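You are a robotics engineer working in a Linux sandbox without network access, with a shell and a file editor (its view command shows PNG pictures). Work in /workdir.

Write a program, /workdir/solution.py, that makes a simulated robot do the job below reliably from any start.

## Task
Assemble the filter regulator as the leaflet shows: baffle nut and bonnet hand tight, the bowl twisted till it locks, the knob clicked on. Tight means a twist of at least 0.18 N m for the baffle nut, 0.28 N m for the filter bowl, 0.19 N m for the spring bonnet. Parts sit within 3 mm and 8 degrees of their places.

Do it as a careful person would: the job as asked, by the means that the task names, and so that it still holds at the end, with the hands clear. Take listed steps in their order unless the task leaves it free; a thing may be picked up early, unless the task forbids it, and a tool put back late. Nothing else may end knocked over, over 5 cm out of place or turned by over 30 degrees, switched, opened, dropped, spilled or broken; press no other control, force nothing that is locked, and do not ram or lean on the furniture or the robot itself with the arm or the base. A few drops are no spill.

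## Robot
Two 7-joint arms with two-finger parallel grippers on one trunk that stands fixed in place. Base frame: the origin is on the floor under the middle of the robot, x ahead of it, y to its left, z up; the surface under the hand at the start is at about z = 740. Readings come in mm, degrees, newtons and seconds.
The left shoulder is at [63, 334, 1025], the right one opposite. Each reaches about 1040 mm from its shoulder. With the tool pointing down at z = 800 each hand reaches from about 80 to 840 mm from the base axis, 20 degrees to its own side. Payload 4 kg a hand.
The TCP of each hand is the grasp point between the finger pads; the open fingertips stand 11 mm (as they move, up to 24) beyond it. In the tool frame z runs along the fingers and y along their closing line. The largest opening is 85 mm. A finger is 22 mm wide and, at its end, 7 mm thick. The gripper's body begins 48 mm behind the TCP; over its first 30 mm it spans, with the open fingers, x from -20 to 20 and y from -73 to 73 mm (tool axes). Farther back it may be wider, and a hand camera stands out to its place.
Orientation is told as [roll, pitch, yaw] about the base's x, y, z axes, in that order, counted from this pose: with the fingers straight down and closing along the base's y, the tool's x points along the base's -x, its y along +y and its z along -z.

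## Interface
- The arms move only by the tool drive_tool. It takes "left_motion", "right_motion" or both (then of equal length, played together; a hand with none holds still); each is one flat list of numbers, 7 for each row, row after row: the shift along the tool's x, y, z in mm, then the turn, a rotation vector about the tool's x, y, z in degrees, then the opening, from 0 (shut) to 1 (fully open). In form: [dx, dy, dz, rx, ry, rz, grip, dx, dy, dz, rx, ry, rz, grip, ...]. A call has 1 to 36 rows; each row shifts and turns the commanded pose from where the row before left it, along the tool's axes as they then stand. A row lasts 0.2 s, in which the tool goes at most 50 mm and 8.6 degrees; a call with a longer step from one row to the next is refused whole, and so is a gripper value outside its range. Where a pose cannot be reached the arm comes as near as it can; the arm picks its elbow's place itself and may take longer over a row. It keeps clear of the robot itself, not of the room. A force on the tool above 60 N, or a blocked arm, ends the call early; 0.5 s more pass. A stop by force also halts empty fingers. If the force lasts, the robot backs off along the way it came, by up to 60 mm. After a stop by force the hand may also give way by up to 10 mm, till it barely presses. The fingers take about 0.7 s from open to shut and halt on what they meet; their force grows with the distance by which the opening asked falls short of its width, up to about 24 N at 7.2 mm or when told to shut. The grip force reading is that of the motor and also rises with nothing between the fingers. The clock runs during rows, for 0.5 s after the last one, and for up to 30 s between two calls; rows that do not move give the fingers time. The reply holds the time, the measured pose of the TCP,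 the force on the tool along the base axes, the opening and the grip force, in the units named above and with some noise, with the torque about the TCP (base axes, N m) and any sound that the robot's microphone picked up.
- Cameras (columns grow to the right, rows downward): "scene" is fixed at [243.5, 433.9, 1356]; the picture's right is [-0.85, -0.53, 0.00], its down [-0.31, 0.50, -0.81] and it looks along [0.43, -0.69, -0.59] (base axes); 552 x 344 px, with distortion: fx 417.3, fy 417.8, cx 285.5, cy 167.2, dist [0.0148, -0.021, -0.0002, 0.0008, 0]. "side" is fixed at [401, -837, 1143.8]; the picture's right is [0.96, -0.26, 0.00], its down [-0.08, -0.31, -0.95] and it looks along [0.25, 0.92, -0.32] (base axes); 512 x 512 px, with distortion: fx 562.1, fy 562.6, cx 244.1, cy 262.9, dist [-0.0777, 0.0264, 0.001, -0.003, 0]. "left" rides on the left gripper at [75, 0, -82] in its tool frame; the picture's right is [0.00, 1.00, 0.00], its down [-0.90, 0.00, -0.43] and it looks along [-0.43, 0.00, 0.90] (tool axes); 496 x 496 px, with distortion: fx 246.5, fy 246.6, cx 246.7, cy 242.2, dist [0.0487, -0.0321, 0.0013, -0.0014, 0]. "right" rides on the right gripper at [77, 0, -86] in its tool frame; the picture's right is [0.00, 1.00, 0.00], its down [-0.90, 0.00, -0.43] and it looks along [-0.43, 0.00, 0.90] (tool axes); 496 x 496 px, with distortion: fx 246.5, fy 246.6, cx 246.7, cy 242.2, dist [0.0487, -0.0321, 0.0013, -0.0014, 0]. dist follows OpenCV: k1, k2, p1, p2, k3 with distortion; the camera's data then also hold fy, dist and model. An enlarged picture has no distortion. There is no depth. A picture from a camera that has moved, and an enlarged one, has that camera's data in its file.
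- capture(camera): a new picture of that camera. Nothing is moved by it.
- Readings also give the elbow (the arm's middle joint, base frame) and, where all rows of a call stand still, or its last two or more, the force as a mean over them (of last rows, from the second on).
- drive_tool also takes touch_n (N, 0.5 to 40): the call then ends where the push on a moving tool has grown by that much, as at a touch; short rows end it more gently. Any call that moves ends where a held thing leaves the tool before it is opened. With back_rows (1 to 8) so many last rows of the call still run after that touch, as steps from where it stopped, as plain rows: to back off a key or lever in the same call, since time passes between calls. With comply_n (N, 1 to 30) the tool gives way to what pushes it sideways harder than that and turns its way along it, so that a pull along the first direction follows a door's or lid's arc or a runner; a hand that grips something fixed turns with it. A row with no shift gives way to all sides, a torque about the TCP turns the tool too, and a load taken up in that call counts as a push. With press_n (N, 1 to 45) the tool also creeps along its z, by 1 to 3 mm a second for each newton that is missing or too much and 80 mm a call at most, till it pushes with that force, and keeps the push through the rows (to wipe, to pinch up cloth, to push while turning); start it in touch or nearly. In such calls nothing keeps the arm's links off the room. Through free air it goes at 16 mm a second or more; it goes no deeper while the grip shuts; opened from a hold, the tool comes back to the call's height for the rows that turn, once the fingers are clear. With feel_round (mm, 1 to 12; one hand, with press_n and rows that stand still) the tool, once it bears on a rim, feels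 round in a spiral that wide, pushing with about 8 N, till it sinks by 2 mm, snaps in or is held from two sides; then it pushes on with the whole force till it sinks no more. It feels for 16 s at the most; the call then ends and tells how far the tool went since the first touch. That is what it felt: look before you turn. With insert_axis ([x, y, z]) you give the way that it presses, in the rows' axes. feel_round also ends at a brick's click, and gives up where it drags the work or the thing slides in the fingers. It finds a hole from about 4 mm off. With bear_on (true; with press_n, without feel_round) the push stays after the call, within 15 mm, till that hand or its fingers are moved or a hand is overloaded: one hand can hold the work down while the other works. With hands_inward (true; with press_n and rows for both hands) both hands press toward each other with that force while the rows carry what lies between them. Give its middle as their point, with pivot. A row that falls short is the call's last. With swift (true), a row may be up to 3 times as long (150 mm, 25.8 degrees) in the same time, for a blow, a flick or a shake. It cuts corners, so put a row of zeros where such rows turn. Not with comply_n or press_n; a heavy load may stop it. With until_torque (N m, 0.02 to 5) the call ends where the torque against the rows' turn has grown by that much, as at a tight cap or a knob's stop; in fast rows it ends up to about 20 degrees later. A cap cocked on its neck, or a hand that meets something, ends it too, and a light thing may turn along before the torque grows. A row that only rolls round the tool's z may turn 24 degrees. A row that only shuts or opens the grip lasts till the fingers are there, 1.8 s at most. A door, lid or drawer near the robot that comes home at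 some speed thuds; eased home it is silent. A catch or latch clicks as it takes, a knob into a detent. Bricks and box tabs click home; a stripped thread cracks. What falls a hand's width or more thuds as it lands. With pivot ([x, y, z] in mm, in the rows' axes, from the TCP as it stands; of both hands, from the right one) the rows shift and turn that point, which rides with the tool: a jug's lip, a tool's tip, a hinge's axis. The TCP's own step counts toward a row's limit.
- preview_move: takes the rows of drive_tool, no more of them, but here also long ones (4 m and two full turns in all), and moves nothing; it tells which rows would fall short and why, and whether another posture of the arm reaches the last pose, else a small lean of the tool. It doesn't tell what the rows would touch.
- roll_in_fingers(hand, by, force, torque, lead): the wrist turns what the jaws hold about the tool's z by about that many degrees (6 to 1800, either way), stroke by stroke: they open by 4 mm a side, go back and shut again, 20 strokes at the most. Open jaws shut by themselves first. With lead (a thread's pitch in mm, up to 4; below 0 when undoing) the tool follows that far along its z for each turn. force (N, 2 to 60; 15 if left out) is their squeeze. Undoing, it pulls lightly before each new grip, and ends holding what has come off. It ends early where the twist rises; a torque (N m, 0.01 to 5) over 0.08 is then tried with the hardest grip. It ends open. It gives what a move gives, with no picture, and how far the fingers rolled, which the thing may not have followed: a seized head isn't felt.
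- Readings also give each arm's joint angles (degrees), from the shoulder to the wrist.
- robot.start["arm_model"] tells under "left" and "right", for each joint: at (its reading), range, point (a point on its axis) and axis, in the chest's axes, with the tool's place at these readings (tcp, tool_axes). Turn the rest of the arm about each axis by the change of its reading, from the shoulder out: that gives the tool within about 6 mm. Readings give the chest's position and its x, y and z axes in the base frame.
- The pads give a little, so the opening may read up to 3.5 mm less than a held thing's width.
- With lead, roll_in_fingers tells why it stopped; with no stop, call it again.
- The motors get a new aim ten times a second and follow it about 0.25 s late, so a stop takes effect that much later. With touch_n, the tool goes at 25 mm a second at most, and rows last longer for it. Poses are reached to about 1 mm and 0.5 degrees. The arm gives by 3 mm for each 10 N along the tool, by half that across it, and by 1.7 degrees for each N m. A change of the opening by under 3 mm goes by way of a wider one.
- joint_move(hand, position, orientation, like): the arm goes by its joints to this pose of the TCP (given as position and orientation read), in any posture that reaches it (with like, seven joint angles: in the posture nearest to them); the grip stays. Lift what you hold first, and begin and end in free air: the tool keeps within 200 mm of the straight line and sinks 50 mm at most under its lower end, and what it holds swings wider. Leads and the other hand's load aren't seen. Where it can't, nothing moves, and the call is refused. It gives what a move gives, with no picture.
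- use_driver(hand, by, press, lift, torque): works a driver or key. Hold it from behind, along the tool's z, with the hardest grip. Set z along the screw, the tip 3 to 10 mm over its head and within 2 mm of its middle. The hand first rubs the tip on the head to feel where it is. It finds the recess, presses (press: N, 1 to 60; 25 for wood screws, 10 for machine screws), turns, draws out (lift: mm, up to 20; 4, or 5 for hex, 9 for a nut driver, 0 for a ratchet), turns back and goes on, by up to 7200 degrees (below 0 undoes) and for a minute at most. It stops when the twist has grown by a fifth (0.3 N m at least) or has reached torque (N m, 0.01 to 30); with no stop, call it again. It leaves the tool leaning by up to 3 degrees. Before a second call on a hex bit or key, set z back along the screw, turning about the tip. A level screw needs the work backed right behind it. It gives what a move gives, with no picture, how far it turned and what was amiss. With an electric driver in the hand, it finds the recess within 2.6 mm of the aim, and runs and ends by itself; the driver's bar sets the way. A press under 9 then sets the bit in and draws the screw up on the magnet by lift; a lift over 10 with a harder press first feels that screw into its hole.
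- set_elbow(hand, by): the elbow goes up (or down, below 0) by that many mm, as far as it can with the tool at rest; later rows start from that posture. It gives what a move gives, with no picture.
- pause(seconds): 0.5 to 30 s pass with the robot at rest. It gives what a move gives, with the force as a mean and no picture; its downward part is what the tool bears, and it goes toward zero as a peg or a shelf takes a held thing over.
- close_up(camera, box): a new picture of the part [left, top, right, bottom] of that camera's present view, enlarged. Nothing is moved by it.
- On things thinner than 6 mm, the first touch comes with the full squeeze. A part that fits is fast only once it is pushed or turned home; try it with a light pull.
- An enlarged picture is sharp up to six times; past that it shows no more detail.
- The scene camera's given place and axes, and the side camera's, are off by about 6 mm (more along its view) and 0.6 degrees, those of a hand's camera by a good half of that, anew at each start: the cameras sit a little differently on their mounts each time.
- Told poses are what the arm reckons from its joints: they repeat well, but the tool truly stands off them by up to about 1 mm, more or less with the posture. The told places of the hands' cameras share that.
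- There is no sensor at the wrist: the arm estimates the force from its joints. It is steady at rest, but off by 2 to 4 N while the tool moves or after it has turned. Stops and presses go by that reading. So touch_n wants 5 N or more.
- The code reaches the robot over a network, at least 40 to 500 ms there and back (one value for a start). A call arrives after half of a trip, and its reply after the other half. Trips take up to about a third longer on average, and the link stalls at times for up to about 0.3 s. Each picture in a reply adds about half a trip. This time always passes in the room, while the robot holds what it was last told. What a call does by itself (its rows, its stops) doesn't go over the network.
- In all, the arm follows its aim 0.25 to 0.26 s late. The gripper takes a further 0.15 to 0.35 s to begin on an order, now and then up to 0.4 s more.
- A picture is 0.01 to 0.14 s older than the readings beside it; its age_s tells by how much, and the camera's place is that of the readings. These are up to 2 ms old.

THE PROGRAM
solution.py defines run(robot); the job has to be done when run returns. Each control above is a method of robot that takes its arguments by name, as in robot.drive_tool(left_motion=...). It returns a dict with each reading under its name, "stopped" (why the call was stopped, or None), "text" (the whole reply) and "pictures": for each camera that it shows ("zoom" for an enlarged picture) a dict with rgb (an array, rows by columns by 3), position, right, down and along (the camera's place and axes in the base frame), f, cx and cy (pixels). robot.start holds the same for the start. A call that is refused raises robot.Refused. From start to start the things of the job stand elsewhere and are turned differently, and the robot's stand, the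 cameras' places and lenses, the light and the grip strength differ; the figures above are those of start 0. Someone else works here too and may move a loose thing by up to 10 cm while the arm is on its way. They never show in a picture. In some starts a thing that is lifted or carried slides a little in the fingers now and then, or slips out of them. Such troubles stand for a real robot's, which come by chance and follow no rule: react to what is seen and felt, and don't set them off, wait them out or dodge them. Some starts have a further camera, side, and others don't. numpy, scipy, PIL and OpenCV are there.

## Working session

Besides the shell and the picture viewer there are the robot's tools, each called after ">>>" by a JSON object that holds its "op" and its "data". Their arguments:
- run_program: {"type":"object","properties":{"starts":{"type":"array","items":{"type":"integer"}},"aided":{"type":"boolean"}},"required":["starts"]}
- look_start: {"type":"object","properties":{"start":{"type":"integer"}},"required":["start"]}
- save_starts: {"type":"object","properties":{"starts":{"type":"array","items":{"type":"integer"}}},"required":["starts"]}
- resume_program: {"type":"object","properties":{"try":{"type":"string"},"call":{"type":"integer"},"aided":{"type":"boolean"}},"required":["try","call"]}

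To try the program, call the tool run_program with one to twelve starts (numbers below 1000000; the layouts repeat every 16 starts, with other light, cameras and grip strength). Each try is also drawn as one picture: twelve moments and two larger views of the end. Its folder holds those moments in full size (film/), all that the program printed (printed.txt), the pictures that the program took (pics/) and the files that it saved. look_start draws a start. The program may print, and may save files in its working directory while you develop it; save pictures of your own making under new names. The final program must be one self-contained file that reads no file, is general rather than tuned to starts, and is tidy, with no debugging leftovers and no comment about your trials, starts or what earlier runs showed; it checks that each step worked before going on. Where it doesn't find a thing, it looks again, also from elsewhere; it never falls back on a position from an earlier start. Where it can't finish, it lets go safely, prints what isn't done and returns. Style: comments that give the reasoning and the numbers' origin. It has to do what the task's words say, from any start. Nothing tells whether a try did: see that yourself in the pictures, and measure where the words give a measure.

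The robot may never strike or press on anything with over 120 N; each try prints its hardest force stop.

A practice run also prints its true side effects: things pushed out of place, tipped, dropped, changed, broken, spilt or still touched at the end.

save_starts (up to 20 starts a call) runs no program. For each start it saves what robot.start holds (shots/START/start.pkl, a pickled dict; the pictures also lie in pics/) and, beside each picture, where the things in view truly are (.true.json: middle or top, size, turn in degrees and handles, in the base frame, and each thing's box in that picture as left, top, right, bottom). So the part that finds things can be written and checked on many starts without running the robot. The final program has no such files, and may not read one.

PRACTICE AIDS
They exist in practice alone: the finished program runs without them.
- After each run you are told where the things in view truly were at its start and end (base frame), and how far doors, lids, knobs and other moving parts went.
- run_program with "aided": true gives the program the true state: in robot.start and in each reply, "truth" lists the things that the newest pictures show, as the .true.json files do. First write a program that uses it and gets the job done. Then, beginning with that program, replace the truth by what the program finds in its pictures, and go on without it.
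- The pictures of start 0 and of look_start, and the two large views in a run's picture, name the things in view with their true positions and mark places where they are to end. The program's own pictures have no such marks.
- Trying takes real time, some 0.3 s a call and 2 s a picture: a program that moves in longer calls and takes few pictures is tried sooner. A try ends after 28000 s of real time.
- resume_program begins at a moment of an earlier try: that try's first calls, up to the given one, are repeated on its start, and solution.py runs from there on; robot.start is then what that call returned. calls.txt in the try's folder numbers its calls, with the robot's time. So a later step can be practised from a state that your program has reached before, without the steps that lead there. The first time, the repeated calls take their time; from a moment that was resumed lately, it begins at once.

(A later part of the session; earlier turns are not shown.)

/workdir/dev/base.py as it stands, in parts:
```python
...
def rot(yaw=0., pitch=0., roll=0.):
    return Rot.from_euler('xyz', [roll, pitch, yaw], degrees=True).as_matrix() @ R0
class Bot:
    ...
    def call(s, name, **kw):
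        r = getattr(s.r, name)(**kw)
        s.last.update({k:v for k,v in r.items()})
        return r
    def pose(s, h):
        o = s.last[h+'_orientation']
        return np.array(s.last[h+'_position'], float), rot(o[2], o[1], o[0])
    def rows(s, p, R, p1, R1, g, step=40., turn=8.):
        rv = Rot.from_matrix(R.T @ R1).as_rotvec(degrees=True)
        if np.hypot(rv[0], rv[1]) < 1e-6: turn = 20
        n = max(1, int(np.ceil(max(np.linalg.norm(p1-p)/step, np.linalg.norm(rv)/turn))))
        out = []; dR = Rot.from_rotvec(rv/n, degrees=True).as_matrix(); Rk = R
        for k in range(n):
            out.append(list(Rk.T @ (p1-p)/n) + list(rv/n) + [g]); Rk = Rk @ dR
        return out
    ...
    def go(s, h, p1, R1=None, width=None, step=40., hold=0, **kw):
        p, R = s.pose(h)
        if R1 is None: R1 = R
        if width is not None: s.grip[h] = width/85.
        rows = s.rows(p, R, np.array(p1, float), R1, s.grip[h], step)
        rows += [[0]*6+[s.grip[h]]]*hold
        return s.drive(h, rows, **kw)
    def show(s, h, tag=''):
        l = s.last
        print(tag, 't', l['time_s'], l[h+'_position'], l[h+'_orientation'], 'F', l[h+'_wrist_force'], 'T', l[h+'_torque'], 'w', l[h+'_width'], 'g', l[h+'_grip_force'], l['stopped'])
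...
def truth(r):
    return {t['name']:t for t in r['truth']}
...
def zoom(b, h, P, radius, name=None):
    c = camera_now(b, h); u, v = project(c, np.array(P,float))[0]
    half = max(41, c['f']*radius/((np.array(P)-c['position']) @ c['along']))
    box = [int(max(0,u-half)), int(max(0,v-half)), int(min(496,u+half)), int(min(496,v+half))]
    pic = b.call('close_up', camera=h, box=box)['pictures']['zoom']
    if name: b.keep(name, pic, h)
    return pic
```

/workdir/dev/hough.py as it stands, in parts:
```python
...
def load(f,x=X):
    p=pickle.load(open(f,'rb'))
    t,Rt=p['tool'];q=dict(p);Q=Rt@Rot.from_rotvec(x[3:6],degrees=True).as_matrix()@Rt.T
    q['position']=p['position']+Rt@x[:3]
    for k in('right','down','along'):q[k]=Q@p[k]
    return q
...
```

View /workdir/pics/m1.png

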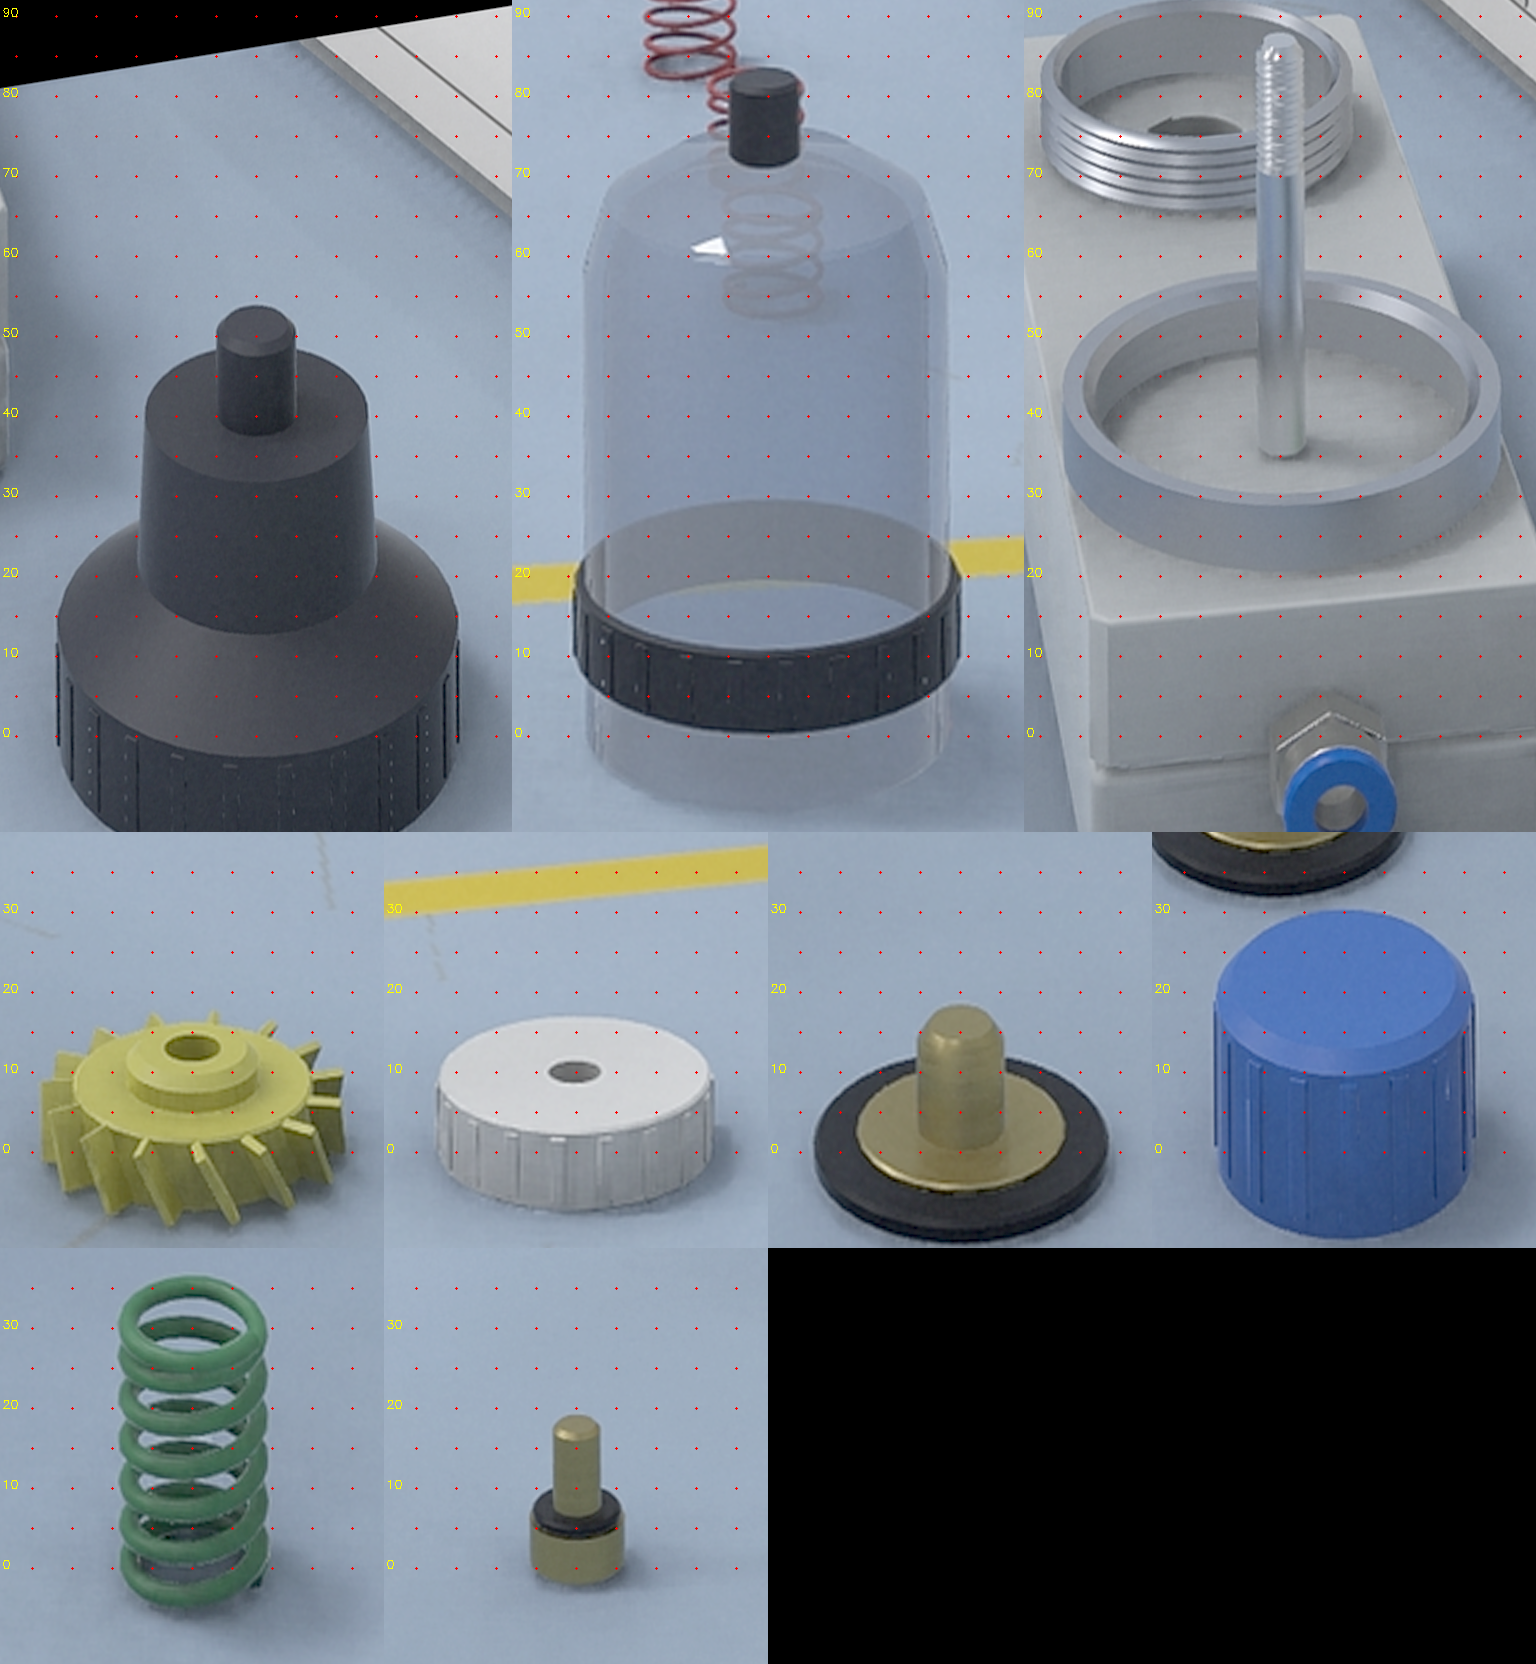

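```bash
cd /workdir; cat > dev/t3.py <<'E'
def run(robot):
    b = Bot(robot); T = truth(robot.start)
    H=np.array(T['regulator head']['centre']); a=np.radians(T['regulator head']['yaw']); u=np.array([np.cos(a),np.sin(a),0])
    for h,sg in (('right',-1),('left',1)):
        p0,_=b.pose(h); o='left' if h=='right' else 'right'
        b.go(o,[400,-sg*450,1000],rot(0))
        for k,(d,yaw,pitch,roll) in enumerate([((0,0,900),0,0,0),((-60,0,880),0,0,0),((40,0,900),0,0,0),((0,70,900),0,0,0),((0,-70,900),0,0,0),((0,0,990),0,0,0),((0,0,880),-90,0,0),((0,0,880),-180,0,0),((0,0,880),-45,0,0),((-30,0,880),0,-30,0)]):
            b.go(h,[H[0]+d[0],H[1]+d[1],d[2]],rot(yaw,pitch,roll),hold=2); b.show(h)
            zoom(b,h,H-40*u+[0,0,15],44,f'{h}_stud{k}')
            zoom(b,h,H+40*u,44,f'{h}_boss{k}')
        b.go(h,[H[0]-60,H[1]+sg*60,980],rot(0),hold=2)
        for w in (85,50,20):
            b.go(h,b.pose(h)[0],width=w,hold=6)
            p,R=b.pose(h)
            b.keep(f'{h}_full{w}', b.call('capture',camera=h)['pictures'][h], h)
            for s in (-1,1): zoom(b,h,p+R@[0,s*w/2,0],30,f'{h}_fing{w}_{s}')
        b.go(h,b.pose(h)[0],width=85,hold=4)
        if h=='right':
            r=b.call('close_up',camera='side',box=[150,100,400,350])
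E
cat dev/base.py dev/t3.py > solution.py
cat > dev/vision.py <<'E'
import cv2
import numpy as np
from scipy.optimize import least_squares
from scipy.spatial.transform import Rotation

X, Y, Z = np.eye(3)


def turn(vector):
    """Rotation matrix of a rotation vector in degrees."""
    return Rotation.from_rotvec(np.asarray(vector, float), degrees=True).as_matrix()


def unit(v):
    return v / (np.linalg.norm(v, axis=-1, keepdims=True) + 1e-12)


class Pose:
    """A rigid placement: origin p, axes as the columns of R."""

    def __init__(self, p=(0, 0, 0), R=None):
        self.p = np.array(p, float)
        self.R = np.eye(3) if R is None else np.array(R, float)

    def __mul__(self, other):
        return Pose(self.p + self.R @ other.p, self.R @ other.R)

    def inverse(self):
        return Pose(-self.R.T @ self.p, self.R.T)

    def out(self, points):
        return np.asarray(points, float) @ self.R.T + self.p

    def into(self, points):
        return (np.asarray(points, float) - self.p) @ self.R

    def moved(self, shift):
        return Pose(self.p + shift, self.R)


class Turned:
    """A solid of revolution, from its outline (radius, height)."""
    CELL = 0.1

    def __init__(self, outline, rims=None, flanks=None, solid=True):
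        self.outline = np.array(outline, float)
        pairs = list(zip(outline, outline[1:] + outline[:1]))
        self.rims = [v for v in outline if v[0] > 0] if rims is None else rims
        self.flanks = [(a, b) for a, b in pairs if b[1] - a[1] > 2] if flanks is None else flanks
        self.low = self.outline[:, 1].min() - 1
        cells = np.round((self.outline - [0, self.low]) / self.CELL).astype(np.int32)
        mask = np.zeros(cells.max(0)[::-1] + 10, np.uint8)
        if solid:
            cv2.fillPoly(mask, [cells], 1)
        self.mask = cv2.erode(mask, np.ones((5, 5), np.uint8)) > 0

    def inside(self, P):
        i = np.clip((P[..., 2] - self.low) / self.CELL, 0, self.mask.shape[0] - 1).astype(int)
        j = np.minimum(np.hypot(P[..., 0], P[..., 1]) / self.CELL, self.mask.shape[1] - 1).astype(int)
        return self.mask[i, j]

    def edges(self, eye, gap):
        points, tangents = [], []
        for r, z in self.rims:
            a = np.linspace(0, 2 * np.pi, max(16, int(2 * np.pi * r / gap)), endpoint=False)
            points.append(np.stack([r * np.cos(a), r * np.sin(a), z + 0 * a], 1))
            tangents.append(np.stack([-np.sin(a), np.cos(a), 0 * a], 1))
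        for (r0, z0), (r1, z1) in self.flanks:
            c = (r0 + (r1 - r0) * (eye[2] - z0) / (z1 - z0)) / max(np.hypot(*eye[:2]), 1e-6)
            if abs(c) < 0.98:
                for a in np.arctan2(eye[1], eye[0]) + np.array([-1, 1]) * np.arccos(c):
                    p, t = line([r0 * np.cos(a), r0 * np.sin(a), z0], [r1 * np.cos(a), r1 * np.sin(a), z1], gap)
                    points.append(p)
                    tangents.append(t)
        return np.vstack(points + [np.zeros((0, 3))]), np.vstack(tangents + [np.zeros((0, 3))])


def line(a, b, gap):
    a, b = np.array(a, float), np.array(b, float)
    n = max(2, int(np.linalg.norm(b - a) / gap))
    return a + (np.arange(n)[:, None] + 0.5) / n * (b - a), np.tile(unit(b - a), (n, 1))


class Block:
    def __init__(self, low, high, lines=()):
        self.low, self.high, self.lines = np.minimum(low, high), np.maximum(low, high), lines

    def inside(self, P):
        return ((P > self.low + 0.2) & (P < self.high - 0.2)).all(-1)

    def edges(self, eye, gap):
        found = [line(a, b, gap) for a, b in self.lines] + [(np.zeros((0, 3)),) * 2]
        return np.vstack([f[0] for f in found]), np.vstack([f[1] for f in found])


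class Body:
    def __init__(self, *pieces):
        self.pieces = [(shape, np.array(offset, float)) for shape, offset in pieces]

    def inside(self, P):
        return np.any([shape.inside(P - offset) for shape, offset in self.pieces], 0)

    def edges(self, eye, gap):
        found = [(shape.edges(eye - offset, gap), offset) for shape, offset in self.pieces]
        return np.vstack([p + offset for (p, _), offset in found]), np.vstack([t for (_, t), _ in found])


def told_pose(picture):
    u, _, vt = np.linalg.svd(np.stack([picture[k] for k in ("right", "down", "along")], 1))
    return Pose(picture["position"], u @ vt)


class View:
    def __init__(self, picture, tool, mount):
        self.tool, self.eye = tool, tool * mount
        self.f = np.array([picture["f"], picture.get("fy", picture["f"])], float)
        self.centre = np.array([picture["cx"], picture["cy"]], float)
        self.dist = np.array(picture["dist"], float) if "dist" in picture else None
        self.rgb = picture["rgb"]
        self.size = np.array(self.rgb.shape[1::-1])
        self.tone = cv2.GaussianBlur(np.sqrt(self.rgb.astype(np.float32) + 4), (0, 0), 0.9)
        self.gx = cv2.Sobel(self.tone, -1, 1, 0) / 8
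        self.gy = cv2.Sobel(self.tone, -1, 0, 1) / 8
        self.grain = float(np.percentile(np.linalg.norm(self.gx[::2, ::2], axis=2), 40)) + 0.01

    def project(self, P, eye=None):
        q = (eye or self.eye).into(P)
        xy = q[..., :2] / np.maximum(q[..., 2:], 1.0)
        if self.dist is not None:
            k1, k2, p1, p2, k3 = self.dist
            x, y = xy[..., 0], xy[..., 1]
            r2 = np.minimum(x * x + y * y, 2.5)
            g = 1 + r2 * (k1 + r2 * (k2 + r2 * k3))
            xy = np.stack([x * g + 2 * p1 * x * y + p2 * (r2 + 2 * x * x),
                           y * g + p1 * (r2 + 2 * y * y) + 2 * p2 * x * y], -1)
        return self.centre + self.f * xy

    def within(self, uv, margin=0):
        return ((uv >= margin) & (uv <= self.size - 1 - margin)).all(-1)

    def scale(self, point):
        return self.f[0] / self.eye.into(point)[2]


def sample(image, uv):
    flat = uv.reshape(-1, 2).astype(np.float32)
    n = len(flat)
    flat = np.vstack([flat, np.zeros((-n % 1024 + 1024, 2), np.float32)]).reshape(-1, 1024, 2)
    out = cv2.remap(image, flat, None, cv2.INTER_LINEAR, borderMode=cv2.BORDER_REPLICATE)
    return out.reshape(-1, *image.shape[2:])[:n].reshape(uv.shape[:-1] + image.shape[2:])


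RAY_STEPS = np.r_[0.7:8:0.7, 8:40:1.5, 40:130:3.0]


def hidden(P, eye, solids):
    rays = P[:, None] + RAY_STEPS[:, None] * unit(eye - P)[:, None]
    out = np.zeros(len(P), bool)
    for shape, pose in solids:
        out |= shape.inside(pose.into(rays)).any(1)
    return out


def seen_edges(view, eye, shape, pose, others):
    gap = max(0.5, 4 / view.scale(pose.p))
    P, T = shape.edges(pose.into(eye.p), gap)
    keep = view.within(view.project(pose.out(P), eye), 4)
    P, T = P[keep], T[keep]
    keep = ~hidden(pose.out(P), eye.p, [(shape, pose)] + list(others))
    P, T = P[keep], T[keep]
    uv = view.project(pose.out(P), eye)
    along = unit(view.project(pose.out(P + 0.05 * T), eye) - uv)
    return P, uv, along[:, ::-1] * [1, -1]


def edge_strength(view, uv, normal):
    g = sample(view.gx, uv) * normal[..., :1] + sample(view.gy, uv) * normal[..., 1:]
    return np.linalg.norm(g, axis=-1)


def nearest_edges(view, uv, normal, span):
    s = np.arange(-np.ceil(span) - 1, np.ceil(span) + 1.1, 0.5)
    along = normal[:, ::-1] * [1, -1]
    strip = uv[:, None] + s[:, None] * normal[:, None]
    g = sum(sample(view.gx, strip + k * along[:, None]) * normal[:, None, :1]
            + sample(view.gy, strip + k * along[:, None]) * normal[:, None, 1:] for k in (-1.5, 0, 1.5))
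    m = np.linalg.norm(g, axis=-1) / 3
    mid = m[:, 1:-1]
    trust = np.clip((mid / view.grain - 1.8) / 4, 0, 1) * (mid >= m[:, :-2]) * (mid > m[:, 2:])
    k = np.argmax(trust * mid ** 0.25 * np.exp(-(s[1:-1] / span) ** 2), 1)
    i = np.arange(len(uv))
    a, b, c = m[i, k], m[i, k + 1], m[i, k + 2]
    return s[k + 1] + 0.25 * np.clip((a - c) / np.minimum(a - 2 * b + c, -1e-9), -1, 1), trust[i, k]


def refine(scene, x, spread, spans=(1.5, 0.8, 0.5, 0.4)):
    """scene(x) -> [(view, eye, shape, pose, others)]"""
    x0 = x = np.array(x, float)
    for span in spans:
        terms = []
        for view, eye, shape, pose, others in scene(x):
            P, uv, normal = seen_edges(view, eye, shape, pose, others)
            k = view.scale(pose.p)
            offset, trust = nearest_edges(view, uv, normal, max(1.5, span * k))
            terms.append((P, uv + offset[:, None] * normal, normal, trust, max(0.4, 0.3 * span * k)))

        def misfit(x):
            return np.concatenate([((view.project(pose.out(P), eye) - goal) * normal).sum(1) / soft
                                   for (view, eye, _, pose, _), (P, goal, normal, _, soft) in zip(scene(x), terms)])
        trust = np.concatenate([t[3] for t in terms])
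        r = misfit(x)
        J = np.stack([(misfit(x + 0.01 * e) - r) / 0.01 for e in np.eye(len(x))], 1)
        step = np.zeros(len(x))
        for _ in range(6):
            w = trust / (1 + (r + J @ step) ** 2) ** 2
            prior = 1 / np.asarray(spread, float) ** 2
            step = np.linalg.solve((J.T * w) @ J + np.diag(prior), -(J.T * w) @ r - prior * (x - x0))
        x = x + step
    good = (np.abs(r + J @ step) < 1.5) & (trust > 0.1)
    return x, good.mean() if len(good) > 20 else 0.0
E
```

```text
(no output)
```

>>> {"op": "run_program", "data": {"starts": [2], "aided": true}}

```text
start 2: the program crashed; ended at 64 s after 66 calls; force stops 0; side effects: none; picture: runs/005_start2/film.png
truly, at the start (base frame, mm): regulator head middle [606.0, 1.0, 783.0], turned -37.0 degrees; swirl ring middle [531.0, 192.0, 746.0], turned 70.0 degrees; filter element middle [522.0, 127.0, 756.0], turned -79.0 degrees; valve poppet middle [754.0, 155.0, 749.0], turned -89.0 degrees; diaphragm middle [753.0, -152.0, 748.0], turned 104.0 degrees; range spring middle [701.0, -134.0, 756.0], turned 104.0 degrees; baffle nut middle [647.0, 141.0, 745.0], turned -123.0 degrees; filter bowl middle [617.0, 222.0, 781.0], turned 172.0 degrees; spring bonnet middle [630.0, -196.0, 765.0], turned -52.0 degrees; setting knob middle [757.0, 62.0, 751.0], turned -133.0 degrees; switching valve middle [545.0, -448.0, 773.0], turned -90.0 degrees; switching valve middle [633.0, -448.0, 773.0], turned -90.0 degrees; switching valve middle [545.0, -512.0, 773.0], turned -90.0 degrees; switching valve middle [633.0, -512.0, 773.0], turned -90.0 degrees; blanking plate middle [730.0, -480.0, 749.0], turned -90.0 degrees; seal plate middle [520.0, -606.0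, 752.0], turned -90.0 degrees
truly, at the end (base frame, mm): regulator head middle [606.0, 1.0, 783.0], turned -37.0 degrees; swirl ring middle [531.0, 192.0, 746.0], turned 70.0 degrees; filter element middle [522.0, 127.0, 756.0], turned -79.0 degrees; valve poppet middle [754.0, 155.0, 749.0], turned -89.0 degrees; diaphragm middle [753.0, -152.0, 748.0], turned 104.0 degrees; range spring middle [701.0, -134.0, 756.0], turned 104.0 degrees; baffle nut middle [647.0, 141.0, 745.0], turned -123.0 degrees; filter bowl middle [617.0, 222.0, 781.0], turned 172.0 degrees; spring bonnet middle [630.0, -196.0, 765.0], turned -52.0 degrees; setting knob middle [757.0, 62.0, 751.0], turned -133.0 degrees; switching valve middle [545.0, -448.0, 773.0], turned -90.0 degrees; switching valve middle [545.0, -512.0, 773.0], turned -90.0 degrees; seal plate middle [520.0, -606.0, 752.0], turned -90.0 degrees; regulator leaflet middle [897.0, 74.0, 873.0], turned -90.0 degrees; switching valve middle [633.0, -448.0, 773.0], turned -90.0 degrees; switching valve middle [633.0, -512.0, 773.0], turned -90.0 degrees
0.08, -0.05] w 85.1 g 0.0 None
 t 9.4 [646.5, 1.5, 900.6] [0.1, 0.0, 0.0] F [-0.5, 0.3, 0.0] T [-0.1, -0.12, -0.01] w 85.1 g 0.1 None
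 t 11.6 [605.2, 71.3, 899.5] [0.1, 0.0, 0.1] F [0.7, 1.6, -0.4] T [-0.23, 0.05, 0.11] w 85.1 g 0.1 None
 t 14.0 [605.8, -69.3, 900.9] [0.1, 0.0, 0.0] F [0.5, 1.1, 1.6] T [-0.22, 0.11, -0.04] w 85.1 g 0.0 None
 t 16.2 [606.2, 1.7, 989.9] [0.1, 0.0, 0.1] F [1.0, 1.0, 0.2] T [-0.16, 0.11, -0.02] w 85.1 g 0.0 None
 t 20.2 [606.5, 0.6, 879.5] [-0.2, -0.5, -90.0] F [-0.8, -0.1, 2.4] T [0.33, -0.05, -0.01] w 85.1 g 0.1 None
 t 24.2 [606.0, 0.7, 879.9] [0.0, 0.0, 179.8] F [-1.0, -1.6, 2.1] T [0.68, 0.06, -0.08] w 85.1 g 0.0 None
 t 28.0 [606.1, 0.7, 879.3] [0.4, 0.1, -45.0] F [-0.4, -1.0, 1.2] T [0.29, 0.0, -0.02] w 85.1 g 0.1 None
 t 31.1 [575.6, 1.3, 880.7] [-0.1, -29.8, 0.2] F [-0.5, 0.2, 1.0] T [0.04, -0.04, -0.23] w 85.1 g 0.0 None
 t 52.5 [606.5, 1.1, 899.4] [0.0, 0.0, 0.0] F [-0.7, -1.2, 0.0] T [0.2, -0.26, 0.0] w 85.1 g 0.1 None
 t 54.5 [545.7, 1.5, 880.9] [0.0, 0.0, 0.0] F [-0.4, 0.7, 0.8] T [-0.13, -0.18, -0.06] w 85.1 g 0.1 None
 t 56.7 [646.2, 0.7, 899.7] [0.0, 0.0, 0.0] F [-0.8, 1.3, 2.3] T [0.05, -0.19, -0.13] w 85.1 g 0.1 None
 t 58.9 [605.9, 71.1, 899.8] [0.0, 0.0, 0.0] F [0.1, -0.1, 1.2] T [0.11, -0.14, -0.02] w 85.1 g 0.1 None
 t 61.4 [605.5, -69.3, 900.2] [0.0, 0.0, 0.0] F [0.8, -0.3, 1.6] T [0.09, 0.01, -0.1] w 85.1 g 0.0 None
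 t 63.6 [606.5, 0.8, 990.1] [0.0, 0.0, 0.0] F [-1.2, 1.2, 2.0] T [0.12, -0.28, -0.08] w 85.1 g 0.2 None
Traceback (most recent call last):
  File "solution.py", line 75, in run
    b.go(h,[H[0]+d[0],H[1]+d[1],d[2]],rot(yaw,pitch,roll),hold=2); b.show(h)
    ~~~~^^^^^^^^^^^^^^^^^^^^^^^^^^^^^^^^^^^^^^^^^^^^^^^^^^^^^^^^^
  File "solution.py", line 36, in go
    return s.drive(h, rows, **kw)
           ~~~~~~~^^^^^^^^^^^^^^^
  File "solution.py", line 27, in drive
    r = s.call('drive_tool', **{h+'_motion': [float(v) for row in rows[i:i+36] for v in row]}, **kw)
  File "solution.py", line 11, in call
    r = getattr(s.r, name)(**kw)
Refused: row 1 steps farther than a row can; nothing moved
```

```bash
cd /workdir; sed -i 's/        if np.hypot(rv\[0\], rv\[1\]) < 1e-6: turn = 20//' dev/base.py
cat > dev/off.py <<'E'
import pickle,sys
sys.path.insert(0,'dev')
from vision import *
from PIL import Image
R0 = np.diag([-1., 1., -1.])
def toolpose(s,h):
    o=s[h+'_orientation'];return Pose(s[h+'_position'],Rotation.from_euler('xyz',o,degrees=True).as_matrix()@R0)
def told_mount(start,h):
    s=pickle.load(open(f'shots/{start}/start.pkl','rb'))
    return toolpose(s,h).inverse()*told_pose(s['pictures'][h])
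def corrected(m,x): return Pose(m.p+x[:3],turn(x[3:6])@m.R)
def loadview(f,m,x=np.zeros(6)):
    p=pickle.load(open(f,'rb'));v=View(p,told_pose(p)*m.inverse(),corrected(m,x));v.width=p.get('width');return v
def overlay(items,k=1.5):
    out={}
    for view,eye,shape,pose,others in items:
        im=out.setdefault(id(view),cv2.resize((255*(view.rgb/255.)**.7).astype('u1'),None,fx=k,fy=k,interpolation=cv2.INTER_CUBIC))
        P,uv,n=seen_edges(view,eye,shape,pose,others)
        for q in uv: cv2.circle(im,tuple(np.round(((q+.5)*k-.5)*8).astype(int)),7,(255,0,0),-1,cv2.LINE_AA,3)
    return list(out.values())
def save(ims,cols,f='pics/m1.png'):
    H=max(i.shape[0] for i in ims);W=max(i.shape[1] for i in ims);rows=(len(ims)+cols-1)//cols
    M=np.zeros((rows*H,cols*W,3),'u1')
    for k,i in enumerate(ims):M[k//cols*H:k//cols*H+i.shape[0],k%cols*W:k%cols*W+i.shape[1]]=i
    Image.fromarray(M).save(f)
E
cat > /tmp/cal1.py <<'E'
import sys;sys.path.insert(0,'dev')
from off import *
R='runs/005_start2/';m=told_mount(2,'right');print(m.p,m.R.round(4))
S=[loadview(R+f'right_stud{k}.pkl',m) for k in range(10)];B=[loadview(R+f'right_boss{k}.pkl',m) for k in range(10)]
save([cv2.resize(v.rgb,(330,330)) for v in S+B],5)
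E
python3 /tmp/cal1.py
```

```text
[ 76.64875999  -0.55135568 -85.16744447] [[ 0.0015 -0.9023 -0.4312]
 [ 1.      0.0022 -0.001 ]
 [ 0.0018 -0.4312  0.9023]]
```

View /workdir/pics/m1.png

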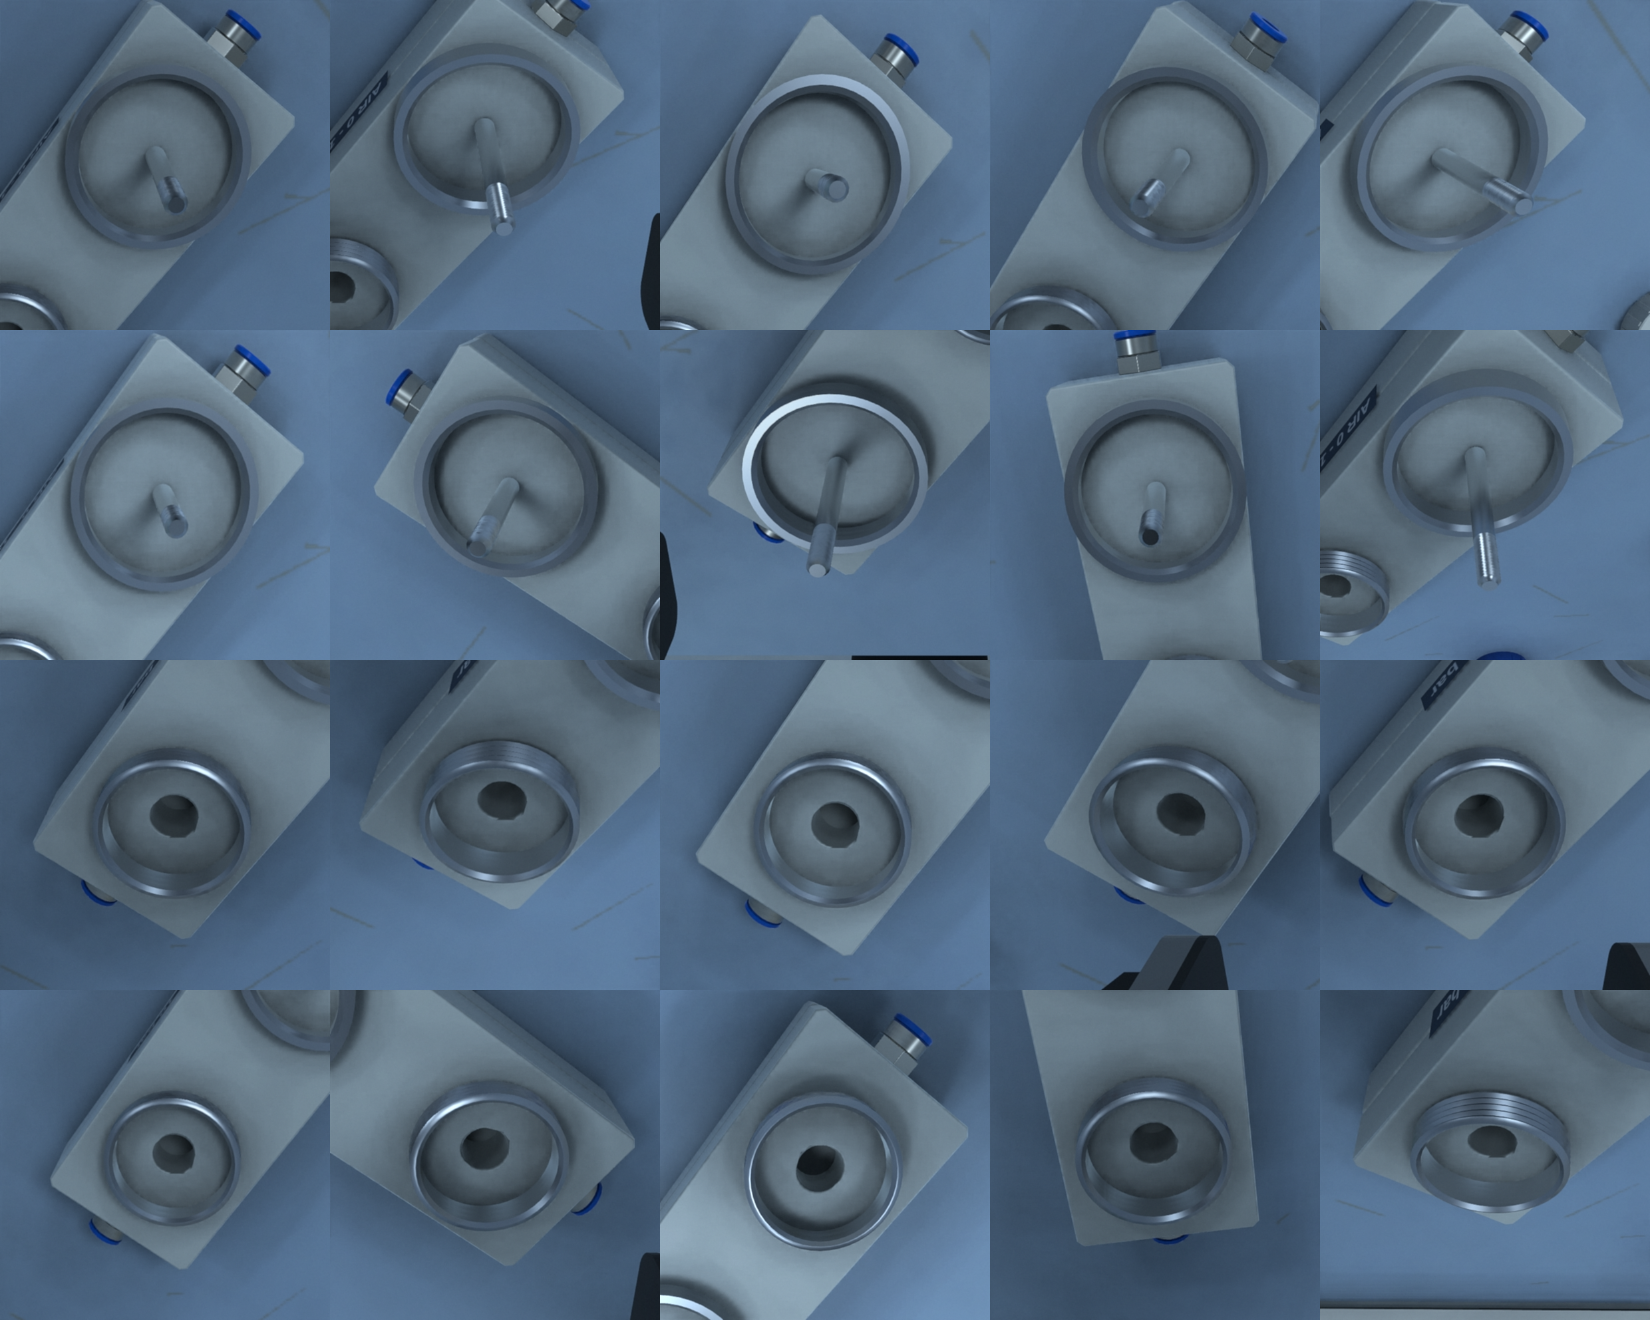

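```bash
cd /workdir; cat > /tmp/cal1.py <<'E'
import sys;sys.path.insert(0,'dev')
from off import *
R='runs/005_start2/';m=told_mount(2,'right')
S=[loadview(R+f'right_stud{k}.pkl',m) for k in range(10)];B=[loadview(R+f'right_boss{k}.pkl',m) for k in range(10)]
top=np.array([(176,200),(174,227),(178,188),(149,206),(203,207),(177,197),(148,215),(158,240),(160,207),(169,249)])*496/330
hole=np.array([(173,155),(172,140),(175,164),(191,154),(160,155),(174,163),(155,158),(160,178),(163,152),(172,151)])*496/330
def res(x):
    r=[]
    for k in range(10):
        r+=list(S[k].project(x[6:9],S[k].tool*corrected(m,x))-top[k])+list(B[k].project(x[9:12],B[k].tool*corrected(m,x))-hole[k])
    return np.array(r)
o=least_squares(res,[0]*6+[574,25,827,638,-23,774]);print(o.x.round(2),np.abs(o.fun).max(),np.linalg.norm(o.x[6:8]-o.x[9:11]))
x=o.x;c=(x[6:8]+x[9:11])/2;yaw=np.degrees(np.arctan2(x[10]-x[7],x[9]-x[6]));D=np.linalg.norm(o.x[6:8]-o.x[9:11])/2
zt=x[11]-740
rims=[(-1,27.5,zt+8),(-1,25,zt+8),(-1,23.5,zt+6.5),(-1,2.1,x[8]-740),(1,6.9,zt),(1,20.3,zt+10),(1,19.1,zt+8.8),(1,22,zt+9.2)]
solid=Body((Block([-74,-28,0],[74,28,zt-.3]),(0,0,0)),(Turned([(0,zt),(3,zt),(3,85),(2,86),(0,86)]),(-D,0,0)))
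def scene(y):
    H=Pose([y[6],y[7],740],turn([0,0,y[8]]));out=[]
    for v in S+B:
        eye=v.tool*corrected(m,y)
        for i,(s,r,z) in enumerate(rims):
            if (s<0)==(v in S): out.append((v,eye,shp[i],H*Pose([s*y[9],0,y[10+2*i+1]-z],np.diag([y[10+2*i]/r]*2+[1])),[(solid,H)]))
        out.append((v,eye,box,H*Pose([0,0,y[-1]-zt],np.diag([y[-3]/74,y[-2]/28,1])),[(solid,H)]))
    return out
shp=[Turned([(0,0),(r,0),(r,z)],rims=[(r,z)],flanks=[],solid=False) for s,r,z in rims]
box=Block([0,0,0],[0,0,0],[((-72,s*28,zt),(72,s*28,zt)) for s in(-1,1)]+[((s*74,-26,zt),(s*74,26,zt)) for s in(-1,1)])
y=np.r_[x[:6],c,yaw,D,[a for s,r,z in rims for a in(r,z)],74,28,zt]
y,q=refine(scene,y,[5]*len(y),spans=(1,.7,.5,.4,.3));print(y[:10].round(2),q);print(y[10:-3].reshape(-1,2).round(2),y[-3:].round(2))
np.save('/tmp/y.npy',y)
ims=overlay(scene(y),1.3);save([ims[i] for i in(0,1,7,10,11,17)],3)
# per-view offsets
for k in range(10):
    def sc(d):
        return [(v,e,s,p.moved(d),o) for v,e,s,p,o in scene(y) if v is S[k] or v is B[k]]
    d,q=refine(sc,np.zeros(3),[3]*3,spans=(.6,.4));print(k,d.round(2),round(q,2))
E
time python3 /tmp/cal1.py
```

```text
[ 5.4700e+00  2.0000e-02 -5.3600e+00  3.2000e-01  5.0000e-02  5.0000e-02
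  5.7278e+02  2.4210e+01  8.2439e+02  6.3647e+02 -2.3700e+01  7.7353e+02] 4.707797249789678 79.69285475687167
[ 6.1700e+00  2.7000e-01 -6.9000e+00  2.8000e-01 -7.0000e-02  2.5000e-01
  6.0469e+02  2.9000e-01 -3.7060e+01  3.9970e+01] 0.5465921192758253
[[27.47 43.33]
 [24.89 43.41]
 [23.41 41.81]
 [ 2.1  84.39]
 [ 6.82 34.9 ]
 [20.1  45.14]
 [19.01 44.04]
 [21.88 44.19]] [73.89 28.03 34.48]
0 [ 0.06  0.17 -0.03] 0.75
1 [ 0.23 -0.31 -0.44] 0.8
2 [-0.13  0.61  0.26] 0.85
3 [-0.07  0.03  0.19] 0.81
4 [-0.01 -0.02  0.01] 0.76
5 [ 0.06  0.   -0.1 ] 0.74
6 [-0.04 -0.04  0.03] 0.82
7 [-0.03 -0.02 -0.2 ] 0.83
8 [-0.07  0.08  0.08] 0.84
9 [ 0.24 -0.31 -0.35] 0.74
real	0m4.930s
user	0m5.196s
sys	0m0.483s
```

View /workdir/pics/m1.png

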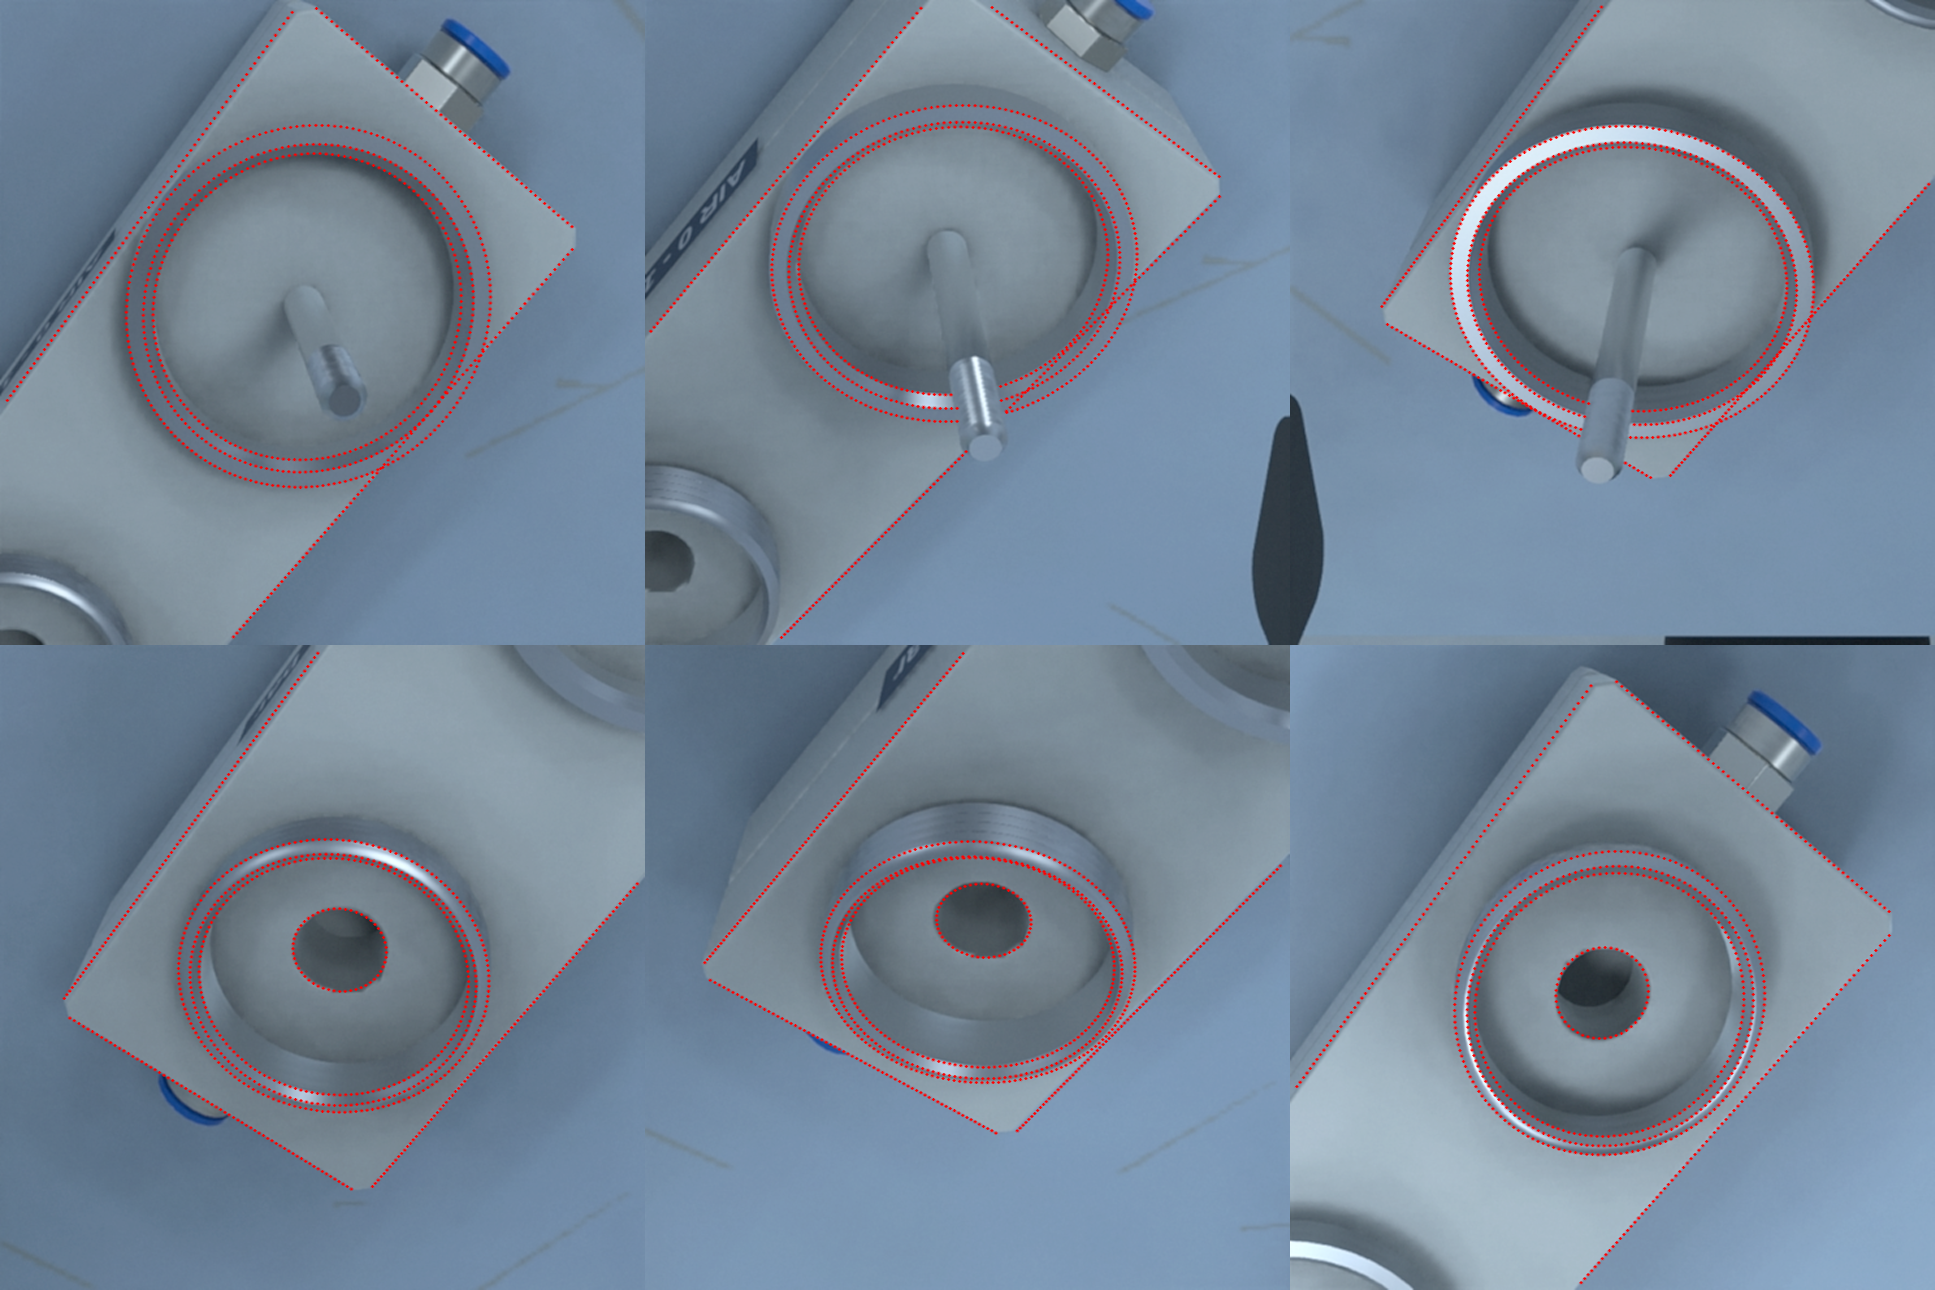

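```bash
cd /workdir; cat > dev/shapes.py <<'E'
TOP = 36.0
COLLAR = Turned([(23.4, TOP - 1), (27.5, TOP - 1), (27.5, 44.3), (24.9, 44.3), (23.4, 42.8)],
                rims=[(27.5, 44.3), (24.9, 44.3), (23.4, 42.8), (23.4, TOP), (27.5, TOP)], flanks=[])
STUD = Turned([(0, TOP - 1), (3, TOP - 1), (3, 85.8), (2.1, 87), (0, 87)], rims=[(2.1, 87)],
              flanks=[((3, TOP + 2), (3, 85.5))])
BOSS = Turned([(19, TOP - 1), (21.9, TOP - 1), (21.9, 45.2), (20.1, 46.1), (19, 45)],
              rims=[(21.9, 45.2), (20.1, 46.1), (19, 45), (19, TOP), (6.8, TOP)], flanks=[])
BLOCK = Block((-74, -28, 0), (74, 28, TOP - 0.3),
              [((-72, s * 28, TOP - 0.4), (72, s * 28, TOP - 0.4)) for s in (-1, 1)]
              + [((s * 74, -26, TOP - 0.4), (s * 74, 26, TOP - 0.4)) for s in (-1, 1)])
HEAD = Body((BLOCK, (0, 0, 0)), (COLLAR, (-40, 0, 0)), (STUD, (-40, 0, 0)), (BOSS, (40, 0, 0)))
E
cat >> dev/off.py <<'E'
exec(open('dev/shapes.py').read())
E
cat > /tmp/cal2.py <<'E'
import sys;sys.path.insert(0,'dev')
from off import *
R='runs/005_start2/';m=told_mount(2,'right')
V=[loadview(R+f'right_{n}{k}.pkl',m) for n in('stud','boss') for k in range(10)]
def scene(y):
    H=Pose([y[6],y[7],740],turn([0,0,y[8]]))
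    return [(v,v.tool*corrected(m,y),HEAD,H,[]) for v in V]
y=np.load('/tmp/y.npy')[:9];y[2]-=1.2
y,q=refine(scene,y,[5]*9,spans=(1,.7,.5,.4,.3));print(y.round(2),q);np.save('/tmp/y2.npy',y)
print(corrected(m,y).p)
ims=[]
for w in(85,50,20):
  for s in(-1,1):
    v=loadview(R+f'right_fing{w}_{s}.pkl',m,y);im=(255*(v.rgb/255.)**.55).astype('u1');W=v.width
    tip=11+np.sqrt(57.15**2-(W/2-4.9)**2)-43;print(W,tip)
    for x in(-11,11):
        for yy in(W/2,W/2+7):
            for z in(tip,tip-37.5):
                q=v.project(v.tool.out([x,s*yy,z]));cv2.circle(im,tuple(int(a) for a in q),2,(255,0,0),-1)
    ims.append(im)
save([ims[i] for i in(0,2,4,1,3,5)],3)
E
python3 /tmp/cal2.py
```

```text
[ 6.1900e+00  2.4000e-01 -7.9500e+00  2.8000e-01 -7.0000e-02  2.3000e-01
  6.0469e+02  3.0000e-01 -3.7050e+01] 0.4852310022721535
[ 82.84367842  -0.31273949 -93.11402479]
85.1 10.995348585631916
85.1 10.995348585631916
50.5 21.404119691274758
50.5 21.404119691274758
20.5 24.899033383705216
20.5 24.899033383705216
```

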